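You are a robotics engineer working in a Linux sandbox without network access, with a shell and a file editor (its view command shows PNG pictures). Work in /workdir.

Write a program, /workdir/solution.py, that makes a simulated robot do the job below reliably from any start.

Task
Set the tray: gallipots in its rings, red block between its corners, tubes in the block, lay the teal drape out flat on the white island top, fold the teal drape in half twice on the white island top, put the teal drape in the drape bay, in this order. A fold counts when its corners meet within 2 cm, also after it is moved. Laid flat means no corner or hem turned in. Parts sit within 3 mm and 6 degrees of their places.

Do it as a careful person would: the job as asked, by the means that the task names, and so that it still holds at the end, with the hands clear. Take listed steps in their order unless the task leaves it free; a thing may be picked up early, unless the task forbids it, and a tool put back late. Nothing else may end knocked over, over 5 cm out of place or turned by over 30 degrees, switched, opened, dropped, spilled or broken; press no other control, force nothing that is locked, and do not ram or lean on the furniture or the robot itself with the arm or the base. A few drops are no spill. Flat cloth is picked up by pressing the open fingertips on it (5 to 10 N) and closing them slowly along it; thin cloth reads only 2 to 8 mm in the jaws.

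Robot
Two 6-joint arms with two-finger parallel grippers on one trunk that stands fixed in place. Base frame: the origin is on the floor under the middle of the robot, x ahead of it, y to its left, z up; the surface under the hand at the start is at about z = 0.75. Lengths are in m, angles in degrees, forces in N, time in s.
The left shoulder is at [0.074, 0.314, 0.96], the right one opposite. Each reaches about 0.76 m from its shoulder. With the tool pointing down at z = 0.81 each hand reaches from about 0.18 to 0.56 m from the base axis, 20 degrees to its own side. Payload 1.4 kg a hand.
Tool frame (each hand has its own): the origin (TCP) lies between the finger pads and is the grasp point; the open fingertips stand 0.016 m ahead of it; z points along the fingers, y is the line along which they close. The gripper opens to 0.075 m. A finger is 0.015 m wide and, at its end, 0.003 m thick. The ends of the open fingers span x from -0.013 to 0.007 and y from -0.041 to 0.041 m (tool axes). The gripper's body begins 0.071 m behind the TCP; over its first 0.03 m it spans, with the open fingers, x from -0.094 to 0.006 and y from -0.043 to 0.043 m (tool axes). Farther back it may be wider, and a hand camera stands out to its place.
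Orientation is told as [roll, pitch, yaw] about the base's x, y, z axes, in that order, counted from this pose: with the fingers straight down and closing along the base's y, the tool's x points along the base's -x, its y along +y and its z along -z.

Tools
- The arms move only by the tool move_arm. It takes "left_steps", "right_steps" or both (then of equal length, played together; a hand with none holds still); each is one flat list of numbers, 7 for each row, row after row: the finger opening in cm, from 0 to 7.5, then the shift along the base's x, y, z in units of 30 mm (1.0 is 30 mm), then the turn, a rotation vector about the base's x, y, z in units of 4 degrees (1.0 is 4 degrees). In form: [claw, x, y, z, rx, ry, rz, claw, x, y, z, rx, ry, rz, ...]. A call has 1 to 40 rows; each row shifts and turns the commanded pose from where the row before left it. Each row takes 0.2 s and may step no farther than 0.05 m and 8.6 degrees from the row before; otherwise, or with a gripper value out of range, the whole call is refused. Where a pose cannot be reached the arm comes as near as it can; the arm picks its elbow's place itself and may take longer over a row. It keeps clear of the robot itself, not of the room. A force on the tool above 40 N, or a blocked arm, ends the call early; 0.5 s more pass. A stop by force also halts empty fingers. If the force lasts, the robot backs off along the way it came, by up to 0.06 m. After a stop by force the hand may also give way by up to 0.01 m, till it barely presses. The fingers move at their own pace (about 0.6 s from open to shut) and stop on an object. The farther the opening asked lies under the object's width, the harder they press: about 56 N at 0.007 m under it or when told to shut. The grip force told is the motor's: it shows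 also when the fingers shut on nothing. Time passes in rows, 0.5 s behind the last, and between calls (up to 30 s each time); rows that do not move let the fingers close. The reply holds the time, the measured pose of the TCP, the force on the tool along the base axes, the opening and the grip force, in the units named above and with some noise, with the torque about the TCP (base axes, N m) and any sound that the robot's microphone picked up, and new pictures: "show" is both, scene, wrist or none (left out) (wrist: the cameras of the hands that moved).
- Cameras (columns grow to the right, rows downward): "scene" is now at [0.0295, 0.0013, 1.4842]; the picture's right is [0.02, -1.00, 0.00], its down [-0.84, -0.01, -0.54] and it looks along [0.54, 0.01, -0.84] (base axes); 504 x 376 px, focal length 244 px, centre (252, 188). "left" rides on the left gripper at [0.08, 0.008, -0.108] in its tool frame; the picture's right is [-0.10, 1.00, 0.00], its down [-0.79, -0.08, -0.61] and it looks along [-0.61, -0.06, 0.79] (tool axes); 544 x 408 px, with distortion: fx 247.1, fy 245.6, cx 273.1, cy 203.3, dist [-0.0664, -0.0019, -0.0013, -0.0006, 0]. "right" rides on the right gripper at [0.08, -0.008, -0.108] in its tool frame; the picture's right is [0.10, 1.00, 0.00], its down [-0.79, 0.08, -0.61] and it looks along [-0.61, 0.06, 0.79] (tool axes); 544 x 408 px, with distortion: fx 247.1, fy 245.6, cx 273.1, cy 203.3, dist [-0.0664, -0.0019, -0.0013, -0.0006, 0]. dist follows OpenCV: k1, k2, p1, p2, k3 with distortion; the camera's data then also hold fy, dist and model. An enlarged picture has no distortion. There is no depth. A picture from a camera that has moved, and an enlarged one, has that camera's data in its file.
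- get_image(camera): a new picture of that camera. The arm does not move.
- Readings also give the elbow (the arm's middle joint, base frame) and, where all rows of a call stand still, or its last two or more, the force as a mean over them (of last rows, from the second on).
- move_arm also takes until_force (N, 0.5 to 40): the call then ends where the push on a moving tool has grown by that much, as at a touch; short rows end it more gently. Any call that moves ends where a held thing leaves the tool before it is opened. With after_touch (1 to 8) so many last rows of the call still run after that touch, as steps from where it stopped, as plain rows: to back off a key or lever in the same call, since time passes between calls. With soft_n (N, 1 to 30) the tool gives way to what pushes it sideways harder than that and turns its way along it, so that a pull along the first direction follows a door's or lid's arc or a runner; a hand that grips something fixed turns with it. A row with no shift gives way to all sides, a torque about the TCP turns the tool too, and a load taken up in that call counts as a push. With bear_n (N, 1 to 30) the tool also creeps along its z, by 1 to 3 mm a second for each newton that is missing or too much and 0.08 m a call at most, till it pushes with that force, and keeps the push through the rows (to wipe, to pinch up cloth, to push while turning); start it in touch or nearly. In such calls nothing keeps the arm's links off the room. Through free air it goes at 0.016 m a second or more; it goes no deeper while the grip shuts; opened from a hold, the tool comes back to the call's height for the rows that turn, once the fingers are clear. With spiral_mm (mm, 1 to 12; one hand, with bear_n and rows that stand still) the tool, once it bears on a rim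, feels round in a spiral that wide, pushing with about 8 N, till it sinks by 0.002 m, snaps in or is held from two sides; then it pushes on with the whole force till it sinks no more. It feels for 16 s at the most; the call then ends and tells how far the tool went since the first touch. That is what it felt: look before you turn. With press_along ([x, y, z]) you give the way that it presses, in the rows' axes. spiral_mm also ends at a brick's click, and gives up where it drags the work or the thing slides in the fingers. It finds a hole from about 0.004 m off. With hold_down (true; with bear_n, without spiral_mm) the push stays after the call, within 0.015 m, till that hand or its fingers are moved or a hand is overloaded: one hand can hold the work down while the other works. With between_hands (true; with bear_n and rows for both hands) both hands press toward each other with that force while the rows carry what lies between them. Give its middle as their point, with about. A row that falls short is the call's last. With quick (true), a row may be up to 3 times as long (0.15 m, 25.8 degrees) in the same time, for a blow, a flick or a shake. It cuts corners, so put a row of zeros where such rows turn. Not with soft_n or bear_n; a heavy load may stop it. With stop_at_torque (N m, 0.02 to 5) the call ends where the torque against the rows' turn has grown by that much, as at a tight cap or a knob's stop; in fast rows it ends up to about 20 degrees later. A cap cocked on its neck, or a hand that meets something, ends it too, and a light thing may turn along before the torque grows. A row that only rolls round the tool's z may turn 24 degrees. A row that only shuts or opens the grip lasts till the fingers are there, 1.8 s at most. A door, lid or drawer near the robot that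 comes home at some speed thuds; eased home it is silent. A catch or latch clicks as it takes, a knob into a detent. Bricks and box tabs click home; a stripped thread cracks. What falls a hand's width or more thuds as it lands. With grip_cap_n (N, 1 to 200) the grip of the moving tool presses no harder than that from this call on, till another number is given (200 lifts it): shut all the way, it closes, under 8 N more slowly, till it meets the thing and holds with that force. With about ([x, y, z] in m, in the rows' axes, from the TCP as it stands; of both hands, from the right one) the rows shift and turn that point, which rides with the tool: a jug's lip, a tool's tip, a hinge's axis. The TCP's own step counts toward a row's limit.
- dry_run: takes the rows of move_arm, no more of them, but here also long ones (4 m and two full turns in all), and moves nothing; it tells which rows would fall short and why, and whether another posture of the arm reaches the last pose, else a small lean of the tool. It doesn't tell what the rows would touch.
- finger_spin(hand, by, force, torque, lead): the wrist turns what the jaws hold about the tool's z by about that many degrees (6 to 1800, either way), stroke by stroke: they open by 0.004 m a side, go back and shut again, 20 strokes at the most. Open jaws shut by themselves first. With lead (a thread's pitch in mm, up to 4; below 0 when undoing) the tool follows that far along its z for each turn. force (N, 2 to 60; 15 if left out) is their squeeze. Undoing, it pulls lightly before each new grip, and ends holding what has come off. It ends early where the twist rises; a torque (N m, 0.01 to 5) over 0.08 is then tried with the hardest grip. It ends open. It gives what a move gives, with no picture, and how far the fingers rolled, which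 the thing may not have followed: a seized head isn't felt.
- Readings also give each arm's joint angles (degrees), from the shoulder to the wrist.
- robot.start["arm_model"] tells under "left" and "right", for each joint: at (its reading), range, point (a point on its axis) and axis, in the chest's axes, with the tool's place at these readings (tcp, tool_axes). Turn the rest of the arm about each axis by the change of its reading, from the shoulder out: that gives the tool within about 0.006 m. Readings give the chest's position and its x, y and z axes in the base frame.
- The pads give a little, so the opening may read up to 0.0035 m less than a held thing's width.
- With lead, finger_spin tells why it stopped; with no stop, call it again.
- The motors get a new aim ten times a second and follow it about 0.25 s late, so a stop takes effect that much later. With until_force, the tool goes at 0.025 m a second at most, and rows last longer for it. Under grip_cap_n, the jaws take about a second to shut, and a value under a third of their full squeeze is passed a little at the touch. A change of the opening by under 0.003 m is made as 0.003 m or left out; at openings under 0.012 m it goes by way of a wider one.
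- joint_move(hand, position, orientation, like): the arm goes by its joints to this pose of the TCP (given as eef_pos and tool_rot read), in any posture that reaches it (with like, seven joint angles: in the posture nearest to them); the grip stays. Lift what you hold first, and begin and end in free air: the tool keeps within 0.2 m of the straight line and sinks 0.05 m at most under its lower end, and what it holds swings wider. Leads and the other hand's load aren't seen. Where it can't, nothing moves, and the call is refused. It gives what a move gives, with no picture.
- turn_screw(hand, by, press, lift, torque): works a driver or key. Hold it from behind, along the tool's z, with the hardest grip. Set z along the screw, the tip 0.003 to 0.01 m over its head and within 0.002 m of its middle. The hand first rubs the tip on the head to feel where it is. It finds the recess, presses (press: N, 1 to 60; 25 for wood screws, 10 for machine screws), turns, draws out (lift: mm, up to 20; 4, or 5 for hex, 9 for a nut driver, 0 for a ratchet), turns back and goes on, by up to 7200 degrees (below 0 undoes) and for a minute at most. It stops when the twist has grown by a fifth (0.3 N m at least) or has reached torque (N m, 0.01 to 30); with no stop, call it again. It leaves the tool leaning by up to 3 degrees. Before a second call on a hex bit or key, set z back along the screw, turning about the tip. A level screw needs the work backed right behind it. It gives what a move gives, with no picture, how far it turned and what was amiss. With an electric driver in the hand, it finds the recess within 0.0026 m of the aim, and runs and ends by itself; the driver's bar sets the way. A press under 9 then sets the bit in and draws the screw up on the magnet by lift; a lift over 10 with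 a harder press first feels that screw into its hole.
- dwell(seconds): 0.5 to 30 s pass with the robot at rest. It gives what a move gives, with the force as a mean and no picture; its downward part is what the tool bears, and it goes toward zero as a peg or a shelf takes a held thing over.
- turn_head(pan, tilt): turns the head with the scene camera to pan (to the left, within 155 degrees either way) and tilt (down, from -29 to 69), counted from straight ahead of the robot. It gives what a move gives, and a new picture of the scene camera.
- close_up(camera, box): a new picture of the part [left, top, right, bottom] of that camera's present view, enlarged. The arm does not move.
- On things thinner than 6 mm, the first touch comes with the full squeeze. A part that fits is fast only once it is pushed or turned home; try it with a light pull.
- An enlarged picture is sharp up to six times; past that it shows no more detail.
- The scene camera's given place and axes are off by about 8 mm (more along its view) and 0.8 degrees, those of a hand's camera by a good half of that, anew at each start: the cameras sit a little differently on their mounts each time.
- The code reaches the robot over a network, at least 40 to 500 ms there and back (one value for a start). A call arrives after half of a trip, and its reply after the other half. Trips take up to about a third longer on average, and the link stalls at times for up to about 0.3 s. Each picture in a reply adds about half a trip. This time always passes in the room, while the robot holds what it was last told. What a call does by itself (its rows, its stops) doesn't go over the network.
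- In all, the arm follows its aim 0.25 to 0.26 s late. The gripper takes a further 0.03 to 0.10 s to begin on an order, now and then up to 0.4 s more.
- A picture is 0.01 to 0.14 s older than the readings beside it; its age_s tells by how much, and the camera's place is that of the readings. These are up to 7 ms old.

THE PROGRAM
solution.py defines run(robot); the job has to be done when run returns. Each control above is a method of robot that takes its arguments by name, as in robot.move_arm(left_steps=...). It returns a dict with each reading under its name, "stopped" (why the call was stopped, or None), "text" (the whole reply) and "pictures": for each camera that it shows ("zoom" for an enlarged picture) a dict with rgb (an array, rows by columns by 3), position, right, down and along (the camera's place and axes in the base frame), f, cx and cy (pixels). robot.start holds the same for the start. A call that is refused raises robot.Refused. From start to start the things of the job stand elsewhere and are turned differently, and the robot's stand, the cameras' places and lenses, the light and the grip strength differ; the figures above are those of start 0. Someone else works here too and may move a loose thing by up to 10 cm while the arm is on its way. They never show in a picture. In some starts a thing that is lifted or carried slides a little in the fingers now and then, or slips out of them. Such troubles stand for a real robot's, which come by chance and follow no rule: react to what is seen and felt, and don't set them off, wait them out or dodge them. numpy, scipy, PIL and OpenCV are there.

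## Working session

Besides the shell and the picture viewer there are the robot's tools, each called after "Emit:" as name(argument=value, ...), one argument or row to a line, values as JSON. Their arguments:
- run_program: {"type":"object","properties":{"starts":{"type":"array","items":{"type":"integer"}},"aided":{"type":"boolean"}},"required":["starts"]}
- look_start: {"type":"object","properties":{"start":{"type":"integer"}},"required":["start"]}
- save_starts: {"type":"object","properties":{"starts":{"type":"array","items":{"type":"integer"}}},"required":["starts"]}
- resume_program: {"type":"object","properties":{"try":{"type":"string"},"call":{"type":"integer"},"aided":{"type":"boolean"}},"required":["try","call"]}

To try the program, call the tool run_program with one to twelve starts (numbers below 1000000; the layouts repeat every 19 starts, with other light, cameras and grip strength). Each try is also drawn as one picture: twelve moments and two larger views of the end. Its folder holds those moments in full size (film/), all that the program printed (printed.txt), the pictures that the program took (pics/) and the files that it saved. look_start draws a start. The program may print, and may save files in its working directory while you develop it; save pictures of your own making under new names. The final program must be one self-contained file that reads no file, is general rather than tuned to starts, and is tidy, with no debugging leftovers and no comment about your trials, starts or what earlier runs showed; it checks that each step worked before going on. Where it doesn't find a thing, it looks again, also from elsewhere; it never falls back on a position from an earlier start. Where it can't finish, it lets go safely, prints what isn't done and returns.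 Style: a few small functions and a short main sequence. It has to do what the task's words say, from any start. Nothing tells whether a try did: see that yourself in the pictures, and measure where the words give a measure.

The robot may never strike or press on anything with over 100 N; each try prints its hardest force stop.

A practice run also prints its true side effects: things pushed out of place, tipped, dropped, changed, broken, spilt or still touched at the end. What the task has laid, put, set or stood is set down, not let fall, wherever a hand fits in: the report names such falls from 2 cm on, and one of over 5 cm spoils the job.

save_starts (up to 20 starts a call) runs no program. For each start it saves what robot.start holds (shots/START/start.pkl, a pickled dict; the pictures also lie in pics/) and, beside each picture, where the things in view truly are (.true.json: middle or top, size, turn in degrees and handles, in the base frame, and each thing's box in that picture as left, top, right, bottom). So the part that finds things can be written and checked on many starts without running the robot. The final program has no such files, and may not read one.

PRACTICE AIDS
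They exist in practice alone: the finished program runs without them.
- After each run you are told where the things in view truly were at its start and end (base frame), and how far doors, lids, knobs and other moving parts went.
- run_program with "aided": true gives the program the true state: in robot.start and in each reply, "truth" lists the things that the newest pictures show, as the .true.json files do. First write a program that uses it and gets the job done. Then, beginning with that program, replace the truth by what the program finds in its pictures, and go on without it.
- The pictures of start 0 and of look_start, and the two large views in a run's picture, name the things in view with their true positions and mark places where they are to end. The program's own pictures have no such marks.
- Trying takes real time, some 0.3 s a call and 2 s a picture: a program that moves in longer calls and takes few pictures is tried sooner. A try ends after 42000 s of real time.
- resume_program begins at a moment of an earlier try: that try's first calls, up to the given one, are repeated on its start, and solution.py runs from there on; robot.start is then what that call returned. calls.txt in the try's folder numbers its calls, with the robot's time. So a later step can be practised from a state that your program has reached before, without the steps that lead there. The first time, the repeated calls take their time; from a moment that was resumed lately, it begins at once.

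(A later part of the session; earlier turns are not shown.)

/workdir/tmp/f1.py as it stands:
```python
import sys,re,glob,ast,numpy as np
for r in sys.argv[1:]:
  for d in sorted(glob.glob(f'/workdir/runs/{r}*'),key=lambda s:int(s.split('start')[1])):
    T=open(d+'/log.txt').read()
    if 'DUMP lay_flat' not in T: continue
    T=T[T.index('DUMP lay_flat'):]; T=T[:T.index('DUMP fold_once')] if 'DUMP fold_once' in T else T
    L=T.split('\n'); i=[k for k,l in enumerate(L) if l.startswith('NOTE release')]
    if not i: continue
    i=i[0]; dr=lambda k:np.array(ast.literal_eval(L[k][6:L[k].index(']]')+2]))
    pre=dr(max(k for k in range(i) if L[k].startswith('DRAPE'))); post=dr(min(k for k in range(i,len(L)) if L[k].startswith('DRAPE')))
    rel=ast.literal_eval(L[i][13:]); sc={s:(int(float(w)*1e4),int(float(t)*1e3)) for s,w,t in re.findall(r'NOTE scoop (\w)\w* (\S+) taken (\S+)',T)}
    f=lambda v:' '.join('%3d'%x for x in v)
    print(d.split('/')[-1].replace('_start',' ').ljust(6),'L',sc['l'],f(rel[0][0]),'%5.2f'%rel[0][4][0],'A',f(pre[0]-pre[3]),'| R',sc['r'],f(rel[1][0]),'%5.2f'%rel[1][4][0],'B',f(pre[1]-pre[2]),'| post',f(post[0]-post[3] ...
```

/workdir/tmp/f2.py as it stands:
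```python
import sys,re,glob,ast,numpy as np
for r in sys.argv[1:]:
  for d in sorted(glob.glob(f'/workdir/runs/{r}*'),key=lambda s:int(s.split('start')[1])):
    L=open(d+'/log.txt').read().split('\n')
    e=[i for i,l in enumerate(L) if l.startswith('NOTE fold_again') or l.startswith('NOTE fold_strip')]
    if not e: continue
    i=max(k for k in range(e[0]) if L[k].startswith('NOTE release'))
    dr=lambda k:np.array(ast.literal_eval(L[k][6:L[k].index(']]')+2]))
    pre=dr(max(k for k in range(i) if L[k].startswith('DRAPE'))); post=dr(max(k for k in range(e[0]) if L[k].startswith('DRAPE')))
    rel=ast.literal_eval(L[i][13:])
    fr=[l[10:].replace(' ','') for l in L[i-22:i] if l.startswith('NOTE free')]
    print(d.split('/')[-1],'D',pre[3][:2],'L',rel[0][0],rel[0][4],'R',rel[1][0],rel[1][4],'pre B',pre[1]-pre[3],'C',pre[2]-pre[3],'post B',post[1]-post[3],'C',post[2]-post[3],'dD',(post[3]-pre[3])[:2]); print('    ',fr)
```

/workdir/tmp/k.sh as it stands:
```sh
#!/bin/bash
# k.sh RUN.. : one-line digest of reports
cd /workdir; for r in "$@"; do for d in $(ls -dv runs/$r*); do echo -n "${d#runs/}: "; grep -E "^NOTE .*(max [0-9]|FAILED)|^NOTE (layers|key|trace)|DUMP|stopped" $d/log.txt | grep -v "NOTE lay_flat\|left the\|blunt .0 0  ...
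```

Emit:
run_program(
  starts=[20,21,23,25,26,28,29,30,33,34,35,36],
  aided=true,
)

```text
start 20: the program ran to its end; ended at 494 s after 221 calls; force stops 0; side effects: none; picture: runs/099_start20/film.png
truly, at the start (base frame, m): steel gallipot middle [0.282, 0.377, 0.765], turned 84.0 degrees; steel gallipot middle [0.344, 0.351, 0.765], turned -84.0 degrees; red tube block middle [0.429, 0.376, 0.764], turned -93.0 degrees; flushing tube middle [0.496, 0.386, 0.794], turned -88.0 degrees; flushing tube middle [0.54, 0.387, 0.794], turned -88.0 degrees; teal drape middle [0.413, -0.225, 0.756], its own corners [[0.325, -0.072, 0.751], [0.269, -0.42, 0.751], [0.482, -0.356, 0.751], [0.538, -0.023, 0.752]], 47% lying open; white island top top [0.475, -0.165, 0.75], turned -90.0 degrees; drape bay top [0.486, 0.18, 0.754], turned -90.0 degrees; transfer tray middle [0.428, 0.18, 0.76], turned -90.0 degrees; white tube stand middle [0.518, 0.387, 0.763], turned -88.0 degrees; island labels drawer middle [0.36, 0.115, 0.617], slid to 0.0 (shut 0.0, open 0.361)
truly, at the end (base frame, m): steel gallipot middle [0.282, 0.377, 0.765], turned 84.0 degrees; steel gallipot middle [0.344, 0.351, 0.765], turned -84.0 degrees; red tube block middle [0.429, 0.376, 0.764], turned -93.0 degrees; flushing tube middle [0.496, 0.386, 0.794], turned -88.0 degrees; flushing tube middle [0.54, 0.387, 0.794], turned -88.0 degrees; teal drape middle [0.478, 0.175, 0.76], its own corners [[0.542, 0.058, 0.756], [0.555, 0.061, 0.756], [0.542, 0.067, 0.762], [0.544, 0.068, 0.755]], 26% lying open; white island top top [0.475, -0.165, 0.75], turned -90.0 degrees; drape bay top [0.486, 0.18, 0.754], turned -90.0 degrees; island denuding drawer middle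 [0.36, -0.495, 0.617], slid to 0.0 (shut 0.0, open 0.361); yellow carry incubator lid middle [0.329, -0.905, 0.913], turned to -0.0 degrees (shut 0.0, open 95.0); white tube stand middle [0.518, 0.387, 0.763], turned -88.0 degrees; yellow carry incubator middle [0.34, -0.905, 0.838], turned 90.0 degrees
truly, parts that move: island labels drawer slides from 0 (shut) to 361 (open) mm: 0 at the start, 0 to 0 on the way, 0 at the end; island denuding drawer slides from 0 (shut) to 361 (open) mm: 0 at the start, 0 to 0 on the way, 0 at the end; yellow carry incubator lid turns from 0 (shut) to 95 (open) degrees: -0 at the start, -0 to -0 on the way, -0 at the end; island tissue drawer slides from 0 (shut) to 361 (open) mm: 0 at the start, 0 to 0 on the way, 0 at the end; island blocks drawer slides from 0 (shut) to 361 (open) mm: 0 at the start, 0 to 0 on the way, 0 at the end; island fourth cable flap turns from 0 (shut) to 95 (open) degrees: -0 at the start, -0 to -0 on the way, -0 at the end; island third cable flap turns from 0 (shut) to 95 (open) degrees: -0 at the start, -0 to -0 on the way, -0 at the end

start 21: the program ran to its end; ended at 475 s after 225 calls; force stops 0; side effects: none; picture: runs/099_start21/film.png
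truly, at the start (base frame, m): steel gallipot middle [0.286, 0.352, 0.765], turned -104.0 degrees; steel gallipot middle [0.37, 0.327, 0.765], turned -84.0 degrees; red tube block middle [0.484, 0.326, 0.764], turned -111.0 degrees; flushing tube middle [0.573, 0.314, 0.794], turned -62.0 degrees; flushing tube middle [0.612, 0.335, 0.794], turned -62.0 degrees; teal drape middle [0.353, -0.274, 0.756], its own corners [[0.236, -0.142, 0.751], [0.249, -0.494, 0.751], [0.446, -0.39, 0.751], [0.435, -0.053, 0.751]], 48% lying open; white island top top [0.475, -0.215, 0.75], turned -90.0 degrees; drape bay top [0.486, 0.13, 0.754], turned -90.0 degrees; transfer tray middle [0.428, 0.13, 0.76], turned -90.0 degrees; island labels drawer middle [0.36, 0.065, 0.617], slid to 0.0 (shut 0.0, open 0.361)
truly, at the end (base frame, m): steel gallipot middle [0.286, 0.352, 0.765], turned -104.0 degrees; steel gallipot middle [0.37, 0.327, 0.765], turned -84.0 degrees; red tube block middle [0.484, 0.326, 0.764], turned -111.0 degrees; flushing tube middle [0.573, 0.314, 0.794], turned -62.0 degrees; flushing tube middle [0.612, 0.335, 0.794], turned -62.0 degrees; teal drape middle [0.486, 0.129, 0.76], its own corners [[0.564, 0.02, 0.757], [0.567, 0.019, 0.758], [0.557, 0.029, 0.762], [0.557, 0.024, 0.755]], 24% lying open; white island top top [0.475, -0.215, 0.75], turned -90.0 degrees; drape bay top [0.486, 0.13, 0.754], turned -90.0 degrees; island denuding drawer middle [0.36, -0.545, 0.617], slid to 0.0 (shut 0.0, open 0.361)
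truly, parts that move: island labels drawer slides from 0 (shut) to 361 (open) mm: 0 at the start, 0 to 0 on the way, 0 at the end; island denuding drawer slides from 0 (shut) to 361 (open) mm: 0 at the start, 0 to 0 on the way, 0 at the end; yellow carry incubator lid turns from 0 (shut) to 95 (open) degrees: -0 at the start, -0 to -0 on the way, -0 at the end; island tissue drawer slides from 0 (shut) to 361 (open) mm: 0 at the start, 0 to 0 on the way, 0 at the end; island blocks drawer slides from 0 (shut) to 361 (open) mm: 0 at the start, 0 to 0 on the way, 0 at the end; island fourth cable flap turns from 0 (shut) to 95 (open) degrees: -0 at the start, -0 to -0 on the way, -0 at the end; island third cable flap turns from 0 (shut) to 95 (open) degrees: -0 at the start, -0 to -0 on the way, -0 at the end

start 23: the program ran to its end; ended at 402 s after 217 calls; force stops 0; side effects: none; picture: runs/099_start23/film.png
truly, at the start (base frame, m): steel gallipot middle [0.306, 0.308, 0.765], turned -158.0 degrees; steel gallipot middle [0.438, 0.328, 0.765], turned -105.0 degrees; red tube block middle [0.497, 0.331, 0.764], turned -91.0 degrees; flushing tube middle [0.553, 0.345, 0.794], turned -90.0 degrees; flushing tube middle [0.597, 0.345, 0.794], turned -90.0 degrees; teal drape middle [0.443, -0.259, 0.756], its own corners [[0.305, -0.148, 0.751], [0.378, -0.493, 0.751], [0.554, -0.357, 0.751], [0.486, -0.026, 0.751]], 47% lying open; white island top top [0.525, -0.215, 0.75], turned -90.0 degrees; drape bay top [0.536, 0.13, 0.754], turned -90.0 degrees; transfer tray middle [0.478, 0.13, 0.76], turned -90.0 degrees; island labels drawer middle [0.41, 0.065, 0.617], slid to 0.0 (shut 0.0, open 0.361); white tube stand middle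 [0.575, 0.345, 0.763], turned -90.0 degrees
truly, at the end (base frame, m): steel gallipot middle [0.306, 0.308, 0.765], turned -158.0 degrees; steel gallipot middle [0.438, 0.328, 0.765], turned -105.0 degrees; red tube block middle [0.497, 0.331, 0.764], turned -91.0 degrees; flushing tube middle [0.553, 0.345, 0.794], turned -90.0 degrees; flushing tube middle [0.597, 0.345, 0.794], turned -90.0 degrees; teal drape middle [0.532, 0.132, 0.76], its own corners [[0.604, 0.019, 0.757], [0.612, 0.031, 0.758], [0.6, 0.024, 0.761], [0.602, 0.023, 0.755]], 25% lying open; white island top top [0.525, -0.215, 0.75], turned -90.0 degrees; drape bay top [0.536, 0.13, 0.754], turned -90.0 degrees; island denuding drawer middle [0.41, -0.545, 0.617], slid to 0.0 (shut 0.0, open 0.361)
truly, parts that move: island labels drawer slides from 0 (shut) to 361 (open) mm: 0 at the start, 0 to 0 on the way, 0 at the end; island denuding drawer slides from 0 (shut) to 361 (open) mm: 0 at the start, 0 to 0 on the way, 0 at the end; island tissue drawer slides from 0 (shut) to 361 (open) mm: 0 at the start, 0 to 0 on the way, 0 at the end; island blocks drawer slides from 0 (shut) to 361 (open) mm: 0 at the start, 0 to 0 on the way, 0 at the end; island fourth cable flap turns from 0 (shut) to 95 (open) degrees: -0 at the start, -0 to -0 on the way, -0 at the end; island third cable flap turns from 0 (shut) to 95 (open) degrees: -0 at the start, -0 to -0 on the way, -0 at the end

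start 25: the program ran to its end; ended at 415 s after 202 calls; force stops 0; side effects: none; picture: runs/099_start25/film.png
truly, at the start (base frame, m): steel gallipot middle [0.335, 0.45, 0.765], turned -66.0 degrees; steel gallipot middle [0.407, 0.444, 0.765], turned -100.0 degrees; red tube block middle [0.478, 0.443, 0.764], turned -91.0 degrees; flushing tube middle [0.542, 0.437, 0.794], turned -93.0 degrees; flushing tube middle [0.586, 0.435, 0.794], turned -93.0 degrees; teal drape middle [0.432, -0.176, 0.756], its own corners [[0.348, -0.021, 0.751], [0.283, -0.368, 0.751], [0.497, -0.309, 0.751], [0.562, 0.022, 0.751]], 48% lying open; white island top top [0.525, -0.115, 0.75], turned -90.0 degrees; drape bay top [0.536, 0.23, 0.754], turned -90.0 degrees; transfer tray middle [0.478, 0.23, 0.76], turned -90.0 degrees; island labels drawer middle [0.41, 0.165, 0.617], slid to 0.0 (shut 0.0, open 0.361)
truly, at the end (base frame, m): steel gallipot middle [0.335, 0.45, 0.765], turned -66.0 degrees; steel gallipot middle [0.407, 0.444, 0.765], turned -100.0 degrees; red tube block middle [0.478, 0.443, 0.764], turned -91.0 degrees; flushing tube middle [0.542, 0.437, 0.794], turned -93.0 degrees; flushing tube middle [0.586, 0.435, 0.794], turned -93.0 degrees; teal drape middle [0.488, -0.157, 0.751], its own corners [[0.291, 0.042, 0.751], [0.307, -0.292, 0.767], [0.675, -0.348, 0.751], [0.704, 0.008, 0.752]], 98% lying open; white island top top [0.525, -0.115, 0.75], turned -90.0 degrees; drape bay top [0.536, 0.23, 0.754], turned -90.0 degrees; yellow carry incubator lid middle [0.379, -0.855, 0.913], turned to -0.0 degrees (shut 0.0, open 95.0); island denuding drawer middle [0.41, -0.445, 0.617], slid to 0.0 (shut 0.0, open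 0.361); yellow carry incubator middle [0.39, -0.855, 0.838], turned 90.0 degrees; white tube stand middle [0.564, 0.436, 0.763], turned -93.0 degrees
truly, parts that move: island labels drawer slides from 0 (shut) to 361 (open) mm: 0 at the start, 0 to 0 on the way, 0 at the end; yellow carry incubator lid turns from 0 (shut) to 95 (open) degrees: -0 at the start, -0 to -0 on the way, -0 at the end; island denuding drawer slides from 0 (shut) to 361 (open) mm: 0 at the start, 0 to 0 on the way, 0 at the end; island tissue drawer slides from 0 (shut) to 361 (open) mm: 0 at the start, 0 to 0 on the way, 0 at the end; island blocks drawer slides from 0 (shut) to 361 (open) mm: 0 at the start, 0 to 0 on the way, 0 at the end; island fourth cable flap turns from 0 (shut) to 95 (open) degrees: -0 at the start, -0 to -0 on the way, -0 at the end; island third cable flap turns from 0 (shut) to 95 (open) degrees: -0 at the start, -0 to -0 on the way, -0 at the end
Stopped because the drape would not lie flat. Not done: lay the drape out flat, fold the drape in half, fold it in half again, put the drape in its bay.

start 26: the program ran to its end; ended at 477 s after 235 calls; force stops 0; side effects: none; picture: runs/099_start26/film.png
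truly, at the start (base frame, m): steel gallipot middle [0.292, 0.447, 0.765], turned -98.0 degrees; steel gallipot middle [0.354, 0.402, 0.765], turned -90.0 degrees; red tube block middle [0.469, 0.431, 0.764], turned -92.0 degrees; flushing tube middle [0.595, 0.449, 0.794], turned -102.0 degrees; flushing tube middle [0.638, 0.44, 0.794], turned -102.0 degrees; teal drape middle [0.428, -0.198, 0.756], its own corners [[0.322, -0.057, 0.751], [0.308, -0.41, 0.751], [0.512, -0.32, 0.751], [0.527, 0.017, 0.751]], 47% lying open; white island top top [0.525, -0.115, 0.75], turned -90.0 degrees; drape bay top [0.536, 0.23, 0.754], turned -90.0 degrees; transfer tray middle [0.478, 0.23, 0.76], turned -90.0 degrees; island labels drawer middle [0.41, 0.165, 0.617], slid to 0.0 (shut 0.0, open 0.361)
truly, at the end (base frame, m): steel gallipot middle [0.292, 0.447, 0.765], turned -98.0 degrees; steel gallipot middle [0.354, 0.402, 0.765], turned -90.0 degrees; red tube block middle [0.469, 0.431, 0.764], turned -92.0 degrees; flushing tube middle [0.595, 0.449, 0.794], turned -102.0 degrees; flushing tube middle [0.638, 0.44, 0.794], turned -102.0 degrees; teal drape middle [0.527, 0.228, 0.761], its own corners [[0.588, 0.113, 0.757], [0.605, 0.118, 0.755], [0.593, 0.116, 0.76], [0.59, 0.12, 0.755]], 25% lying open; white island top top [0.525, -0.115, 0.75], turned -90.0 degrees; drape bay top [0.536, 0.23, 0.754], turned -90.0 degrees; yellow carry incubator lid middle [0.379, -0.855, 0.913], turned to -0.0 degrees (shut 0.0, open 95.0); island denuding drawer middle [0.41, -0.445, 0.617], slid to 0.0 (shut 0.0, open 0.361); yellow carry incubator middle [0.39, -0.855, 0.838], turned 90.0 degrees
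truly, parts that move: island labels drawer slides from 0 (shut) to 361 (open) mm: 0 at the start, 0 to 0 on the way, 0 at the end; yellow carry incubator lid turns from 0 (shut) to 95 (open) degrees: -0 at the start, -0 to -0 on the way, -0 at the end; island denuding drawer slides from 0 (shut) to 361 (open) mm: 0 at the start, 0 to 0 on the way, 0 at the end; island tissue drawer slides from 0 (shut) to 361 (open) mm: 0 at the start, 0 to 0 on the way, 0 at the end; island blocks drawer slides from 0 (shut) to 361 (open) mm: 0 at the start, 0 to 0 on the way, 0 at the end; yellow carry incubator power switch turns from -11 (shut) to 11 (open) degrees: -11 at the start, -11 to -11 on the way, -11 at the end; island fourth cable flap turns from 0 (shut) to 95 (open) degrees: -0 at the start, -0 to -0 on the way, -0 at the end; island third cable flap turns from 0 (shut) to 95 (open) degrees: -0 at the start, -0 to -0 on the way, -0 at the end

start 28: the program ran to its end; ended at 577 s after 250 calls; force stops 0; side effects: none; picture: runs/099_start28/film.png
truly, at the start (base frame, m): steel gallipot middle [0.295, 0.306, 0.765], turned -78.0 degrees; steel gallipot middle [0.361, 0.283, 0.765], turned -91.0 degrees; red tube block middle [0.435, 0.279, 0.764], turned -99.0 degrees; flushing tube middle [0.529, 0.255, 0.794], turned -75.0 degrees; flushing tube middle [0.571, 0.266, 0.794], turned -75.0 degrees; teal drape middle [0.462, -0.344, 0.756], its own corners [[0.314, -0.248, 0.751], [0.423, -0.584, 0.751], [0.583, -0.43, 0.751], [0.482, -0.108, 0.751]], 48% lying open; white island top top [0.475, -0.265, 0.75], turned -90.0 degrees; drape bay top [0.486, 0.08, 0.754], turned -90.0 degrees; transfer tray middle [0.428, 0.08, 0.76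], turned -90.0 degrees; island labels drawer middle [0.36, 0.015, 0.617], slid to 0.0 (shut 0.0, open 0.361); white tube stand middle [0.55, 0.261, 0.763], turned -75.0 degrees
truly, at the end (base frame, m): steel gallipot middle [0.295, 0.306, 0.765], turned -78.0 degrees; steel gallipot middle [0.361, 0.283, 0.765], turned -91.0 degrees; red tube block middle [0.435, 0.279, 0.764], turned -99.0 degrees; flushing tube middle [0.529, 0.255, 0.794], turned -75.0 degrees; flushing tube middle [0.571, 0.266, 0.794], turned -75.0 degrees; teal drape middle [0.477, 0.077, 0.761], its own corners [[0.529, -0.04, 0.756], [0.547, -0.038, 0.755], [0.544, -0.027, 0.761], [0.532, -0.034, 0.755]], 25% lying open; white island top top [0.475, -0.265, 0.75], turned -90.0 degrees; drape bay top [0.486, 0.08, 0.754], turned -90.0 degrees; island denuding drawer middle [0.36, -0.595, 0.617], slid to 0.0 (shut 0.0, open 0.361)
truly, parts that move: island labels drawer slides from 0 (shut) to 361 (open) mm: 0 at the start, 0 to 0 on the way, 0 at the end; island denuding drawer slides from 0 (shut) to 361 (open) mm: 0 at the start, 0 to 0 on the way, 0 at the end; island tissue drawer slides from 0 (shut) to 361 (open) mm: 0 at the start, 0 to 0 on the way, 0 at the end; island third cable flap turns from 0 (shut) to 95 (open) degrees: -0 at the start, -0 to -0 on the way, -0 at the end; island blocks drawer slides from 0 (shut) to 361 (open) mm: 0 at the start, 0 to 0 on the way, 0 at the end; yellow carry incubator latch turns from 0 (shut) to 90 (open) degrees: 0 at the start, 0 to 0 on the way, 0 at the end; island fourth cable flap turns from 0 (shut) to 95 (open) degrees: -0 at the start, -0 to -0 on the way, -0 at the end

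start 29: the program ran to its end; ended at 404 s after 219 calls; force stops 0; side effects: none; picture: runs/099_start29/film.png
truly, at the start (base frame, m): steel gallipot middle [0.323, 0.312, 0.765], turned 144.0 degrees; steel gallipot middle [0.421, 0.3, 0.765], turned -82.0 degrees; red tube block middle [0.497, 0.337, 0.764], turned -100.0 degrees; flushing tube middle [0.571, 0.342, 0.794], turned -99.0 degrees; flushing tube middle [0.615, 0.335, 0.794], turned -99.0 degrees; teal drape middle [0.485, -0.261, 0.756], its own corners [[0.338, -0.164, 0.751], [0.444, -0.501, 0.751], [0.605, -0.347, 0.751], [0.507, -0.026, 0.751]], 47% lying open; white island top top [0.525, -0.215, 0.75], turned -90.0 degrees; drape bay top [0.536, 0.13, 0.754], turned -90.0 degrees; transfer tray middle [0.478, 0.13, 0.76], turned -90.0 degrees; white tube stand middle [0.593, 0.339, 0.763], turned -99.0 degrees; island labels drawer middle [0.41, 0.065, 0.617], slid to 0.0 (shut 0.0, open 0.361)
truly, at the end (base frame, m): steel gallipot middle [0.323, 0.312, 0.765], turned 144.0 degrees; steel gallipot middle [0.421, 0.3, 0.765], turned -82.0 degrees; red tube block middle [0.497, 0.337, 0.764], turned -100.0 degrees; flushing tube middle [0.571, 0.342, 0.794], turned -99.0 degrees; flushing tube middle [0.615, 0.335, 0.794], turned -99.0 degrees; teal drape middle [0.522, 0.122, 0.76], its own corners [[0.581, 0.007, 0.758], [0.582, -0.001, 0.774], [0.576, 0.012, 0.766], [0.577, 0.009, 0.755]], 26% lying open; white island top top [0.525, -0.215, 0.75], turned -90.0 degrees; drape bay top [0.536, 0.13, 0.754], turned -90.0 degrees; island denuding drawer middle [0.41, -0.545, 0.617], slid to 0.0 (shut 0.0, open 0.361)
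truly, parts that move: island labels drawer slides from 0 (shut) to 361 (open) mm: 0 at the start, 0 to 0 on the way, 0 at the end; island denuding drawer slides from 0 (shut) to 361 (open) mm: 0 at the start, 0 to 0 on the way, 0 at the end; island tissue drawer slides from 0 (shut) to 361 (open) mm: 0 at the start, 0 to 0 on the way, 0 at the end; island blocks drawer slides from 0 (shut) to 361 (open) mm: 0 at the start, 0 to 0 on the way, 0 at the end; island third cable flap turns from 0 (shut) to 95 (open) degrees: -0 at the start, -0 to -0 on the way, -0 at the end; island fourth cable flap turns from 0 (shut) to 95 (open) degrees: -0 at the start, -0 to -0 on the way, -0 at the end

start 30: the program ran to its end; ended at 417 s after 222 calls; force stops 0; side effects: none; picture: runs/099_start30/film.png
truly, at the start (base frame, m): steel gallipot middle [0.26, 0.421, 0.765], turned 161.0 degrees; steel gallipot middle [0.35, 0.411, 0.765], turned -94.0 degrees; red tube block middle [0.465, 0.419, 0.764], turned 109.0 degrees; flushing tube middle [0.581, 0.422, 0.794], turned -111.0 degrees; flushing tube middle [0.623, 0.407, 0.794], turned -111.0 degrees; teal drape middle [0.469, -0.171, 0.756], its own corners [[0.376, -0.021, 0.751], [0.332, -0.371, 0.751], [0.543, -0.3, 0.751], [0.587, 0.035, 0.751]], 47% lying open; white island top top [0.475, -0.115, 0.75], turned -90.0 degrees; drape bay top [0.486, 0.23, 0.754], turned -90.0 degrees; transfer tray middle [0.428, 0.23, 0.76], turned -90.0 degrees; white tube stand middle [0.602, 0.414, 0.763], turned -111.0 degrees; island labels drawer middle [0.36, 0.165, 0.617], slid to 0.0 (shut 0.0, open 0.361)
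truly, at the end (base frame, m): steel gallipot middle [0.26, 0.421, 0.765], turned 161.0 degrees; steel gallipot middle [0.35, 0.411, 0.765], turned -94.0 degrees; red tube block middle [0.465, 0.419, 0.764], turned 109.0 degrees; flushing tube middle [0.581, 0.422, 0.794], turned -111.0 degrees; flushing tube middle [0.623, 0.407, 0.794], turned -111.0 degrees; teal drape middle [0.484, 0.227, 0.76], its own corners [[0.552, 0.107, 0.757], [0.558, 0.115, 0.757], [0.541, 0.123, 0.761], [0.552, 0.113, 0.755]], 25% lying open; white island top top [0.475, -0.115, 0.75], turned -90.0 degrees; drape bay top [0.486, 0.23, 0.754], turned -90.0 degrees; yellow carry incubator lid middle [0.329, -0.855, 0.913], turned to -0.0 degrees (shut 0.0, open 95.0); yellow carry incubator middle [0.34, -0.855, 0.838], turned 90.0 degrees; island denuding drawer middle [0.36, -0.445, 0.617], slid to 0.0 (shut 0.0, open 0.361); yellow carry incubator power switch middle [0.472, -0.793, 0.807], turned to -11.0 degrees (shut -11.0, open 11.0); yellow carry incubator latch middle [0.447, -0.855, 0.933], turned to 0.0 degrees (shut 0.0, open 90.0); transfer tray middle [0.428, 0.23, 0.76], turned -90.0 degrees
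truly, parts that move: island labels drawer slides from 0 (shut) to 361 (open) mm: 0 at the start, 0 to 0 on the way, 0 at the end; island denuding drawer slides from 0 (shut) to 361 (open) mm: 0 at the start, 0 to 0 on the way, 0 at the end; yellow carry incubator lid turns from 0 (shut) to 95 (open) degrees: -0 at the start, -0 to -0 on the way, -0 at the end; yellow carry incubator latch turns from 0 (shut) to 90 (open) degrees: 0 at the start, 0 to 0 on the way, 0 at the end; island tissue drawer slides from 0 (shut) to 361 (open) mm: 0 at the start, 0 to 0 on the way, 0 at the end; island fourth cable flap turns from 0 (shut) to 95 (open) degrees: -0 at the start, -0 to -0 on the way, -0 at the end; island blocks drawer slides from 0 (shut) to 361 (open) mm: 0 at the start, 0 to 0 on the way, 0 at the end; island third cable flap turns from 0 (shut) to 95 (open) degrees: -0 at the start, -0 to -0 on the way, -0 at the end

start 33: the program ran to its end; ended at 493 s after 219 calls; force stops 0; side effects: none; picture: runs/099_start33/film.png
truly, at the start (base frame, m): steel gallipot middle [0.297, 0.261, 0.765], turned -72.0 degrees; steel gallipot middle [0.381, 0.255, 0.765], turned 105.0 degrees; red tube block middle [0.491, 0.275, 0.764], turned -83.0 degrees; flushing tube middle [0.564, 0.294, 0.794], turned -93.0 degrees; flushing tube middle [0.608, 0.292, 0.794], turned -93.0 degrees; teal drape middle [0.379, -0.332, 0.756], its own corners [[0.26, -0.202, 0.751], [0.279, -0.554, 0.751], [0.473, -0.445, 0.751], [0.458, -0.109, 0.751]], 47% lying open; white island top top [0.475, -0.265, 0.75], turned -90.0 degrees; drape bay top [0.486, 0.08, 0.754], turned -90.0 degrees; transfer tray middle [0.428, 0.08, 0.76], turned -90.0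 degrees; island labels drawer middle [0.36, 0.015, 0.617], slid to 0.0 (shut 0.0, open 0.361); white tube stand middle [0.586, 0.293, 0.763], turned -93.0 degrees
truly, at the end (base frame, m): steel gallipot middle [0.297, 0.261, 0.765], turned -72.0 degrees; steel gallipot middle [0.381, 0.255, 0.765], turned 105.0 degrees; red tube block middle [0.491, 0.275, 0.764], turned -83.0 degrees; flushing tube middle [0.564, 0.294, 0.794], turned -93.0 degrees; flushing tube middle [0.608, 0.292, 0.794], turned -93.0 degrees; teal drape middle [0.477, 0.078, 0.762], its own corners [[0.546, -0.035, 0.757], [0.549, -0.03, 0.758], [0.532, -0.029, 0.761], [0.548, -0.029, 0.755]], 23% lying open; white island top top [0.475, -0.265, 0.75], turned -90.0 degrees; drape bay top [0.486, 0.08, 0.754], turned -90.0 degrees; island denuding drawer middle [0.36, -0.595, 0.617], slid to 0.0 (shut 0.0, open 0.361)
truly, parts that move: island labels drawer slides from 0 (shut) to 361 (open) mm: 0 at the start, 0 to 0 on the way, 0 at the end; island denuding drawer slides from 0 (shut) to 361 (open) mm: 0 at the start, 0 to 0 on the way, 0 at the end; island blocks drawer slides from 0 (shut) to 361 (open) mm: 0 at the start, 0 to 0 on the way, 0 at the end; island fourth cable flap turns from 0 (shut) to 95 (open) degrees: -0 at the start, -0 to -0 on the way, -0 at the end; island third cable flap turns from 0 (shut) to 95 (open) degrees: -0 at the start, -0 to -0 on the way, -0 at the end

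start 34: the program ran to its end; ended at 441 s after 230 calls; force stops 0; side effects: none; picture: runs/099_start34/film.png
truly, at the start (base frame, m): steel gallipot middle [0.284, 0.257, 0.765], turned -91.0 degrees; steel gallipot middle [0.36, 0.287, 0.765], turned 32.0 degrees; red tube block middle [0.437, 0.266, 0.764], turned -104.0 degrees; flushing tube middle [0.498, 0.283, 0.794], turned -99.0 degrees; flushing tube middle [0.542, 0.276, 0.794], turned -99.0 degrees; teal drape middle [0.414, -0.339, 0.756], its own corners [[0.265, -0.245, 0.751], [0.379, -0.579, 0.751], [0.537, -0.422, 0.751], [0.43, -0.102, 0.751]], 48% lying open; white island top top [0.475, -0.265, 0.75], turned -90.0 degrees; drape bay top [0.486, 0.08, 0.754], turned -90.0 degrees; transfer tray middle [0.428, 0.08, 0.76], turned -90.0 degrees; white tube stand middle [0.52, 0.279, 0.763], turned -99.0 degrees; island labels drawer middle [0.36, 0.015, 0.617], slid to 0.0 (shut 0.0, open 0.361)
truly, at the end (base frame, m): steel gallipot middle [0.284, 0.257, 0.765], turned -91.0 degrees; steel gallipot middle [0.36, 0.287, 0.765], turned 32.0 degrees; red tube block middle [0.437, 0.266, 0.764], turned -104.0 degrees; flushing tube middle [0.498, 0.283, 0.794], turned -99.0 degrees; flushing tube middle [0.542, 0.276, 0.794], turned -99.0 degrees; teal drape middle [0.478, 0.068, 0.761], its own corners [[0.537, -0.045, 0.755], [0.552, -0.045, 0.755], [0.539, -0.045, 0.761], [0.541, -0.039, 0.755]], 25% lying open; white island top top [0.475, -0.265, 0.75], turned -90.0 degrees; drape bay top [0.486, 0.08, 0.754], turned -90.0 degrees; island denuding drawer middle [0.36, -0.595, 0.617], slid to 0.0 (shut 0.0, open 0.361)
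truly, parts that move: island labels drawer slides from 0 (shut) to 361 (open) mm: 0 at the start, 0 to 0 on the way, 0 at the end; island denuding drawer slides from 0 (shut) to 361 (open) mm: 0 at the start, 0 to 0 on the way, 0 at the end; island blocks drawer slides from 0 (shut) to 361 (open) mm: 0 at the start, 0 to 0 on the way, 0 at the end; island third cable flap turns from 0 (shut) to 95 (open) degrees: -0 at the start, -0 to -0 on the way, -0 at the end; island fourth cable flap turns from 0 (shut) to 95 (open) degrees: -0 at the start, -0 to -0 on the way, -0 at the end

start 35: the program ran to its end; ended at 470 s after 235 calls; force stops 0; side effects: none; picture: runs/099_start35/film.png
truly, at the start (base frame, m): steel gallipot middle [0.262, 0.363, 0.765], turned -61.0 degrees; steel gallipot middle [0.371, 0.385, 0.765], turned -90.0 degrees; red tube block middle [0.444, 0.384, 0.764], turned -98.0 degrees; flushing tube middle [0.533, 0.353, 0.794], turned -83.0 degrees; flushing tube middle [0.577, 0.358, 0.794], turned -83.0 degrees; teal drape middle [0.407, -0.274, 0.756], its own corners [[0.333, -0.114, 0.751], [0.246, -0.456, 0.751], [0.464, -0.411, 0.751], [0.549, -0.084, 0.751]], 48% lying open; white island top top [0.475, -0.165, 0.75], turned -90.0 degrees; drape bay top [0.486, 0.18, 0.754], turned -90.0 degrees; transfer tray middle [0.428, 0.18, 0.76], turned -90.0 degrees; island labels drawer middle [0.36, 0.115, 0.617], slid to 0.0 (shut 0.0, open 0.361); white tube stand middle [0.555, 0.356, 0.763], turned -83.0 degrees
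truly, at the end (base frame, m): steel gallipot middle [0.262, 0.363, 0.765], turned -61.0 degrees; steel gallipot middle [0.371, 0.385, 0.765], turned -90.0 degrees; red tube block middle [0.444, 0.384, 0.764], turned -98.0 degrees; flushing tube middle [0.533, 0.353, 0.794], turned -83.0 degrees; flushing tube middle [0.577, 0.358, 0.794], turned -83.0 degrees; teal drape middle [0.484, 0.166, 0.76], its own corners [[0.543, 0.054, 0.771], [0.551, 0.051, 0.776], [0.541, 0.056, 0.773], [0.548, 0.063, 0.755]], 26% lying open; white island top top [0.475, -0.165, 0.75], turned -90.0 degrees; drape bay top [0.486, 0.18, 0.754], turned -90.0 degrees; island denuding drawer middle [0.36, -0.495, 0.617], slid to 0.0 (shut 0.0, open 0.361); yellow carry incubator lid middle [0.329, -0.905, 0.913], turned to -0.0 degrees (shut 0.0, open 95.0); yellow carry incubator middle [0.34, -0.905, 0.838], turned 90.0 degrees
truly, parts that move: island labels drawer slides from 0 (shut) to 361 (open) mm: 0 at the start, 0 to 0 on the way, 0 at the end; island denuding drawer slides from 0 (shut) to 361 (open) mm: 0 at the start, 0 to 0 on the way, 0 at the end; yellow carry incubator lid turns from 0 (shut) to 95 (open) degrees: -0 at the start, -0 to -0 on the way, -0 at the end; island tissue drawer slides from 0 (shut) to 361 (open) mm: 0 at the start, 0 to 0 on the way, 0 at the end; island blocks drawer slides from 0 (shut) to 361 (open) mm: 0 at the start, 0 to 0 on the way, 0 at the end; island fourth cable flap turns from 0 (shut) to 95 (open) degrees: -0 at the start, -0 to -0 on the way, -0 at the end; island third cable flap turns from 0 (shut) to 95 (open) degrees: -0 at the start, -0 to -0 on the way, -0 at the end

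start 36: the program ran to its end; ended at 491 s after 220 calls; force stops 0; side effects: none; picture: runs/099_start36/film.png
truly, at the start (base frame, m): steel gallipot middle [0.27, 0.384, 0.765], turned -102.0 degrees; steel gallipot middle [0.338, 0.396, 0.765], turned 77.0 degrees; red tube block middle [0.433, 0.363, 0.764], turned -89.0 degrees; flushing tube middle [0.504, 0.361, 0.794], turned -74.0 degrees; flushing tube middle [0.546, 0.373, 0.794], turned -74.0 degrees; teal drape middle [0.376, -0.252, 0.756], its own corners [[0.3, -0.092, 0.751], [0.216, -0.435, 0.751], [0.434, -0.387, 0.751], [0.516, -0.061, 0.751]], 48% lying open; white island top top [0.475, -0.165, 0.75], turned -90.0 degrees; drape bay top [0.486, 0.18, 0.754], turned -90.0 degrees; transfer tray middle [0.428, 0.18, 0.76], turned -90.0 degrees; island labels drawer middle [0.36, 0.115, 0.617], slid to 0.0 (shut 0.0, open 0.361); white tube stand middle [0.525, 0.367, 0.763], turned -74.0 degrees
truly, at the end (base frame, m): steel gallipot middle [0.27, 0.384, 0.765], turned -102.0 degrees; steel gallipot middle [0.338, 0.396, 0.765], turned 77.0 degrees; red tube block middle [0.433, 0.363, 0.764], turned -89.0 degrees; flushing tube middle [0.504, 0.361, 0.794], turned -74.0 degrees; flushing tube middle [0.546, 0.373, 0.794], turned -74.0 degrees; teal drape middle [0.482, 0.173, 0.761], its own corners [[0.556, 0.057, 0.757], [0.547, 0.063, 0.758], [0.541, 0.062, 0.761], [0.556, 0.06, 0.755]], 24% lying open; white island top top [0.475, -0.165, 0.75], turned -90.0 degrees; drape bay top [0.486, 0.18, 0.754], turned -90.0 degrees; island denuding drawer middle [0.36, -0.495, 0.617], slid to 0.0 (shut 0.0, open 0.361); yellow carry incubator lid middle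 [0.329, -0.905, 0.913], turned to -0.0 degrees (shut 0.0, open 95.0); white tube stand middle [0.525, 0.367, 0.763], turned -74.0 degrees; yellow carry incubator middle [0.34, -0.905, 0.838], turned 90.0 degrees
truly, parts that move: island labels drawer slides from 0 (shut) to 361 (open) mm: 0 at the start, 0 to 0 on the way, 0 at the end; island denuding drawer slides from 0 (shut) to 361 (open) mm: 0 at the start, 0 to 0 on the way, 0 at the end; yellow carry incubator lid turns from 0 (shut) to 95 (open) degrees: -0 at the start, -0 to -0 on the way, -0 at the end; island tissue drawer slides from 0 (shut) to 361 (open) mm: 0 at the start, 0 to 0 on the way, 0 at the end; island blocks drawer slides from 0 (shut) to 361 (open) mm: 0 at the start, 0 to 0 on the way, 0 at the end; island fourth cable flap turns from 0 (shut) to 95 (open) degrees: -0 at the start, -0 to -0 on the way, -0 at the end; island third cable flap turns from 0 (shut) to 95 (open) degrees: -0 at the start, -0 to -0 on the way, -0 at the end
```

```bash
cd /workdir && cat > tmp/kk.sh <<'EOF'
#!/bin/bash
/workdir/tmp/k.sh "$@" | sed -E 's/trace [rl] \([0-9 ]*\) \[[-0-9 ]*\];//g; s/obstacle [lr] [-0-9. ]*;//g; s/hang [^;]*;//g; s/;[tg] \[[^;]*//g; s/trace in ([^;]*) \([0-9 ]*\)/\1/g; s/traced //g; s/ lean [0-9]*//g; s/gather l/G/g; s/0\.00//g; s/_start/_/'
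EOF
chmod +x tmp/kk.sh; tmp/kk.sh 099; python3 tmp/f1.py 099
```

```text
099_20: V 4;@23;@54;fold_once [0 -3 20,6 7 16] max 20;@89;turned [-2 -2 19,6 -5 17] max 19;@102;G 25 [11. 12.];[165 42 40];r 25;[141 38 48];l 23;fold_again [-3 -13 0,9 -11 0,4 -4 7] max 14;@172;G 32 [17. 16.];stow [-2 -10 1,11 -7 1,-2 -1 7] max 15;@221;
099_21: V 1;@21;@58;fold_once [2 3 16,12 9 10] max 18;@93;turned [3 -3 17,7 -10 12] max 17;@106;G 34 [14. 14.];[150 39 40];r 26;[152 44 48];l 24;fold_again [6 -9 2,9 -10 3,6 2 5] max 13;@179;G 36 [19. 19.];stow [7 -4 2,10 -5 3,0 5 7] max 14;@225;
099_23: V 1;@21;@52;fold_once [3 2 15,7 7 15] max 17;@87;turned [3 -4 14,4 -6 15] max 16;@100;G 29 [13. 11.];[159 44 40];r 26;[152 35 48];l 24;fold_again [3 -8 2,7 9 3,3 1 4] max 17;@171;G 38 [21. 15.];stow [2 -4 2,10 8 3,-2 1 6] max 14;@217;
099_25: V 1;@21;smooth 1;smooth -1;smooth 1;smooth -1;smooth 1;smooth -1;smooth 1;smooth -1;FAILED Failed(the drape would not lie flat) [(run 1787) (lay_flat 1591)];
099_26: V 4;@21;@51;fold_once [0 -1 17,9 8 13] max 17;@88;turned [1 -5 15,7 -9 13] max 17;@101;G 25 [ 9. 11.];[172 37 46];r 17;missed;[174 37 40];r 25;[146 50 48];l 25;fold_again [-1 -11 1,16 -7 0,6 -10 5] max 17;@187;G 31 [18. 18.];stow [-2 -7 2,15 -2 0,3 -4 5] max 17;@235;
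099_28: V 4;@21;blunt [0 1 0 0];@83;fold_once [-2 -2 16,4 8 16] max 18;@118;turned [-2 1 16,5 -3 16] max 17;@133;G 25 [ 9. 12.];[156 38 40];r 25;[137 31 48];l 22;fold_again [-4 -8 1,17 -5 0,20 12 5] max 31;@203;G 31 [19. 20.];stow [-3 -6 1,15 -4 0,12 7 6] max 20;@250;
099_29: V 1;@23;@54;fold_once [2 2 12,10 10 14] max 19;@89;turned [3 -4 10,8 -8 14] max 18;@102;G 25 [10. 12.];[154 39 40];r 25;[139 33 48];l 22;fold_again [1 -7 2,7 -17 0,8 -1 8] max 18;@172;G 31 [22. 20.];stow [4 -2 3,5 -10 19,-1 3 11] max 22;@219;
099_30: V 4;@21;@54;fold_once [-1 -3 22,-1 4 19] max 22;@89;turned [-2 -1 22,3 -3 15] max 22;@104;G 28 [ 9. 13.];[157 33 40];r 25;[141 48 48];l 25;fold_again [-1 -12 1,3 -10 2,-1 -3 5] max 12;@176;G 34 [16. 13.];stow [0 -6 2,6 2 2,-11 10 6] max 19;@222;
099_33: V 1;@21;@52;fold_once [4 -5 13,9 11 13] max 19;@87;turned [-3 -6 11,8 -6 14] max 17;@100;G 25 [ 8. 11.];[159 35 46];r 26;[156 47 54];l 24;fold_again [-1 -9 2,-1 -4 3,-5 -7 5] max 9;@170;G 85 [17. 18.];stow [-2 -6 2,1 -1 3,-16 0 6] max 17;@219;
099_34: V 4;@21;@60;fold_once [-4 -5 20,2 6 17] max 21;@97;turned [-4 3 21,4 -4 15] max 21;@112;G 31 [13. 19.];[172 34 46];r 25;[159 56 54];l 23;fold_again [-3 -11 1,13 -2 0,4 -5 6] max 18;@186;G 31 [13. 18.];stow [-4 -6 0,11 -6 0,-2 -6 6] max 15;@230;
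099_35: V 1;@21;@61;lip 199;[-53 -31 31,8 12 14] max 68;fold_once [14 -9 16,8 11 15] max 23;@105;turned [-1 -14 17,9 -8 13] max 22;@118;G 29 [9. 8.];[164 47 40];r 25;[142 32 48];l 23;fold_again [-6 -18 0,3 -20 2,-3 -13 5] max 20;@190;G 25 [17. 12.];stow [-5 -9 16,3 -12 21,-7 -7 18] max 24;@235;
099_36: V 4;@21;@60;fold_once [-7 -2 19,2 9 16] max 20;@94;turned [-2 4 19,8 -2 16] max 19;@107;G 24 [11. 9.];[171 36 40];r 27;[156 49 48];l 24;fold_again [1 -8 2,-7 -6 3,-9 -7 5] max 12;@177;G 66 [18. 15.];stow [0 -3 2,-9 3 3,-15 2 6] max 16;@220;
099 20 L (23, 33) -35 -19  25 -0.17 A -36  -9  23 | R (23, 33) -31  20  20 -0.31 B -33   7  20 | post   0  -3  20 ,   6   7  16 lips 0
099 21 L (27, 34) -42 -15  27 -0.18 A -43  -8  25 | R (27, 31) -33  19  27 -0.31 B -36   8  29 | post   2   3  16 ,  12   9  10 lips 0
099 23 L (28, 32) -43 -15  27  0.00 A -43  -9  23 | R (23, 32) -34  20  25 -0.20 B -36   8  24 | post   3   2  15 ,   7   7  15 lips 0
099 26 L (28, 34) -39 -18  23 -0.10 A -39  -6  20 | R (28, 34) -27  18  24 -0.19 B -27   6  27 | post   0  -1  17 ,   9   8  13 lips 0
099 28 L (28, 34) -39 -17  23  0.10 A -39  -8  21 | R (27, 33) -29  19  20 -0.30 B -30   7  21 | post  -2  -2  16 ,   4   8  16 lips 0
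099 29 L (28, 33) -43 -15  26 -0.10 A -45  -9  22 | R (22, 33) -35  19  25 -0.21 B -36   7  28 | post   2   2  12 ,  10  10  14 lips 0
099 30 L (22, 33) -39 -16  23 -0.20 A -39  -6  22 | R (28, 33) -30  19  21 -0.31 B -33   5  22 | post  -1  -3  22 ,  -1   4  19 lips 0
099 33 L (22, 33) -42 -15  29 -0.08 A -45  -8  24 | R (23, 33) -38  24  26 -0.31 B -39  10  26 | post   4  -5  13 ,   9  11  13 lips 0
099 34 L (27, 32) -35 -18  23  0.20 A -36 -11  18 | R (28, 33) -30  19  20 -0.30 B -32   7  21 | post  -4  -5  20 ,   2   6  17 lips 0
099 35 L (27, 34) -40 -18  28 -0.33 A -46  -8  24 | R (27, 33) -34  20  27 -0.40 B -36   8  25 | post -53 -31  31 ,   8  12  14 lips 1
099 36 L (23, 34) -39 -17  22 -0.10 A -40  -4  19 | R (27, 34) -30  20  22 -0.31 B -31   8  25 | post  -7  -2  19 ,   2   9  16 lips 0
```

```bash
cd /workdir; python3 tmp/f2.py 099 | sed 's/  */ /g'; grep -E "PEEK |NOTE size|DRAPE" runs/099_start25/log.txt | head -14 | cut -c1-170
```

```text
099_start20 D [ 432 -242] L [-46, -20, 14] [-0.16, -0.39, -0.91] R [-27, 23, 16] [-0.38, 0.48, -0.79] pre B [-15 -6 51] C [-13 1 54] post B [ 9 -11 0] C [ 4 -4 7] dD [0 0]
 ['right([-14,16],[0,-8])', 'leftNone', 'right([-2,-2],[-3,-10])', 'left([13,0],[38,182])', 'right([-1,-2],[-4,-12])', 'left([-1,1],[38,183])']
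099_start21 D [ 439 -279] L [-46, -21, 12] [-0.03, -0.41, -0.91] R [-26, 19, 15] [-0.3, 0.44, -0.85] pre B [-18 -10 38] C [-15 5 44] post B [ 9 -10 3] C [6 2 5] dD [0 1]
 ['right([-8,26],[10,-6])', 'leftNone', 'right([1,3],[12,-2])', 'left([-5,-10],[20,190])', 'right([2,-2],[14,-4])', 'left([-1,0],[19,190])']
099_start23 D [ 450 -240] L [-44, -25, 16] [-0.13, -0.4, -0.91] R [-26, 21, 17] [-0.41, 0.45, -0.8] pre B [-13 12 34] C [-13 2 38] post B [7 9 3] C [3 1 4] dD [4 0]
 ['right([-9,26],[-6,5])', 'leftNone', 'right([3,1],[-2,2])', 'left([2,0],[14,191])', 'right([1,0],[-1,2])', 'left([-1,1],[13,192])']
099_start26 D [ 443 -259] L [-43, -22, 17] [-0.05, -0.42, -0.91] R [-25, 23, 15] [-0.38, 0.48, -0.79] pre B [-9 3 51] C [-13 -3 50] post B [16 -7 0] C [ 6 -10 5] dD [-1 0]
 ['rightNone', 'left([-7,-4],[29,182])', 'right([-4,-7],[-4,-13])', 'left([0,0],[29,182])', 'right([-2,-1],[-5,-5])', 'left([-1,0],[29,182])']
099_start28 D [ 422 -311] L [-48, -30, 19] [0.12, -0.48, -0.87] R [-26, 26, 18] [-0.38, 0.49, -0.78] pre B [-9 1 45] C [-8 8 48] post B [17 -5 0] C [20 12 5] dD [1 0]
 ['right([-21,9],[-1,-11])', 'leftNone', 'right([1,0],[0,-11])', 'leftNone', 'right([0,0],[0,-11])', 'left([19,6],[46,185])']
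099_start29 D [ 431 -276] L [-45, -21, 15] [0.02, -0.43, -0.9] R [-26, 26, 17] [-0.36, 0.5, -0.79] pre B [-11 -9 45] C [-7 8 51] post B [ 7 -17 0] C [ 8 -1 8] dD [0 1]
 ['right([-11,1],[-2,-7])', 'leftNone', 'right([-2,-1],[-2,-13])', 'leftNone', 'right([-1,-1],[-3,-13])', 'left([10,9],[46,181])']
099_start30 D [ 433 -275] L [-46, -22, 17] [-0.05, -0.4, -0.91] R [-30, 23, 15] [-0.4, 0.46, -0.79] pre B [-16 -5 35] C [-17 0 36] post B [ 3 -10 2] C [-1 -3 5] dD [4 0]
 ['right([-11,7],[3,-5])', 'leftNone', 'right([1,1],[4,-4])', 'left([7,-11],[37,180])', 'right([0,0],[4,-4])', 'left([-1,1],[36,181])']
099_start33 D [ 464 -320] L [-45, -24, 16] [0.06, -0.41, -0.91] R [-26, 21, 18] [-0.33, 0.43, -0.84] pre B [-23 1 36] C [-25 -3 37] post B [-1 -4 3] C [-5 -7 5] dD [3 0]
 ['right([-14,15],[-16,10])', 'leftNone', 'right([4,2],[-14,4])', 'left([4,-1],[-2,193])', 'right([2,1],[-12,6])', 'left([-1,0],[-3,194])']
099_start34 D [ 464 -325] L [-44, -24, 16] [0.15, -0.42, -0.9] R [-27, 21, 15] [-0.33, 0.42, -0.84] pre B [-20 5 50] C [-24 2 48] post B [13 -2 0] C [ 4 -5 6] dD [1 0]
 ['right([-14,7],[-19,-5])', 'leftNone', 'right([1,1],[-13,3])', 'left([4,-7],[-6,186])', 'right([0,0],[-18,-4])', 'left([0,2],[-6,188])']
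099_start35 D [ 434 -251] L [-43, -22, 18] [-0.05, -0.42, -0.91] R [-20, 23, 20] [-0.42, 0.5, -0.76] pre B [-11 -15 43] C [-11 -10 45] post B [ 3 -20 2] C [ -3 -13 5] dD [0 0]
 ['rightNone', 'leftNone', 'right([-18,-11],[-11,-22])', 'left([19,9],[46,177])', 'right([-1,0],[-6,-10])', 'left([-1,1],[45,178])']
099_start36 D [ 460 -299] L [-39, -30, 19] [0.1, -0.41, -0.91] R [-30, 19, 16] [-0.38, 0.4, -0.83] pre B [-26 -1 35] C [-26 -1 38] post B [-7 -6 3] C [-9 -7 5] dD [3 1]
 ['right([-3,6],[5,12])', 'left([7,-18],[14,189])', 'right([2,-5],[7,7])', 'left([0,2],[14,191])', 'right([1,-2],[8,5])', 'left([0,0],[13,192])']
DRAPE [[525, 55, 1167], [517, -288, 1173], [540, -288, 791], [537, 63, 793]] {'top_z': 1.179, 'lies_open': 0.1}
DRAPE [[321, 61, 777], [318, -287, 783], [700, -292, 751], [703, 64, 751]] {'top_z': 0.791, 'lies_open': 0.95}
PEEK 49
DRAPE [[286, 60, 751], [323, -272, 765], [701, -292, 751], [703, 64, 751]] {'top_z': 0.766, 'lies_open': 0.97}
NOTE size [-17. -28.  -1.   4.] 15
PEEK 57
DRAPE [[294, 46, 751], [347, -285, 765], [725, -290, 751], [707, 66, 751]] {'top_z': 0.766, 'lies_open': 0.99}
NOTE size [-17. -26.   1.   2.] 14
PEEK 65
DRAPE [[286, 52, 751], [321, -282, 764], [698, -307, 751], [701, 49, 751]] {'top_z': 0.766, 'lies_open': 0.98}
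NOTE size [-20. -26.   2.   2.] 16
DRAPE [[525, 63, 1167], [506, -263, 1164], [535, -331, 822], [540, 24, 786]] {'top_z': 1.189, 'lies_open': 0.1}
DRAPE [[322, 64, 779], [307, -266, 787], [659, -335, 751], [700, 20, 752]] {'top_z': 0.805, 'lies_open': 0.92}
PEEK 93
```

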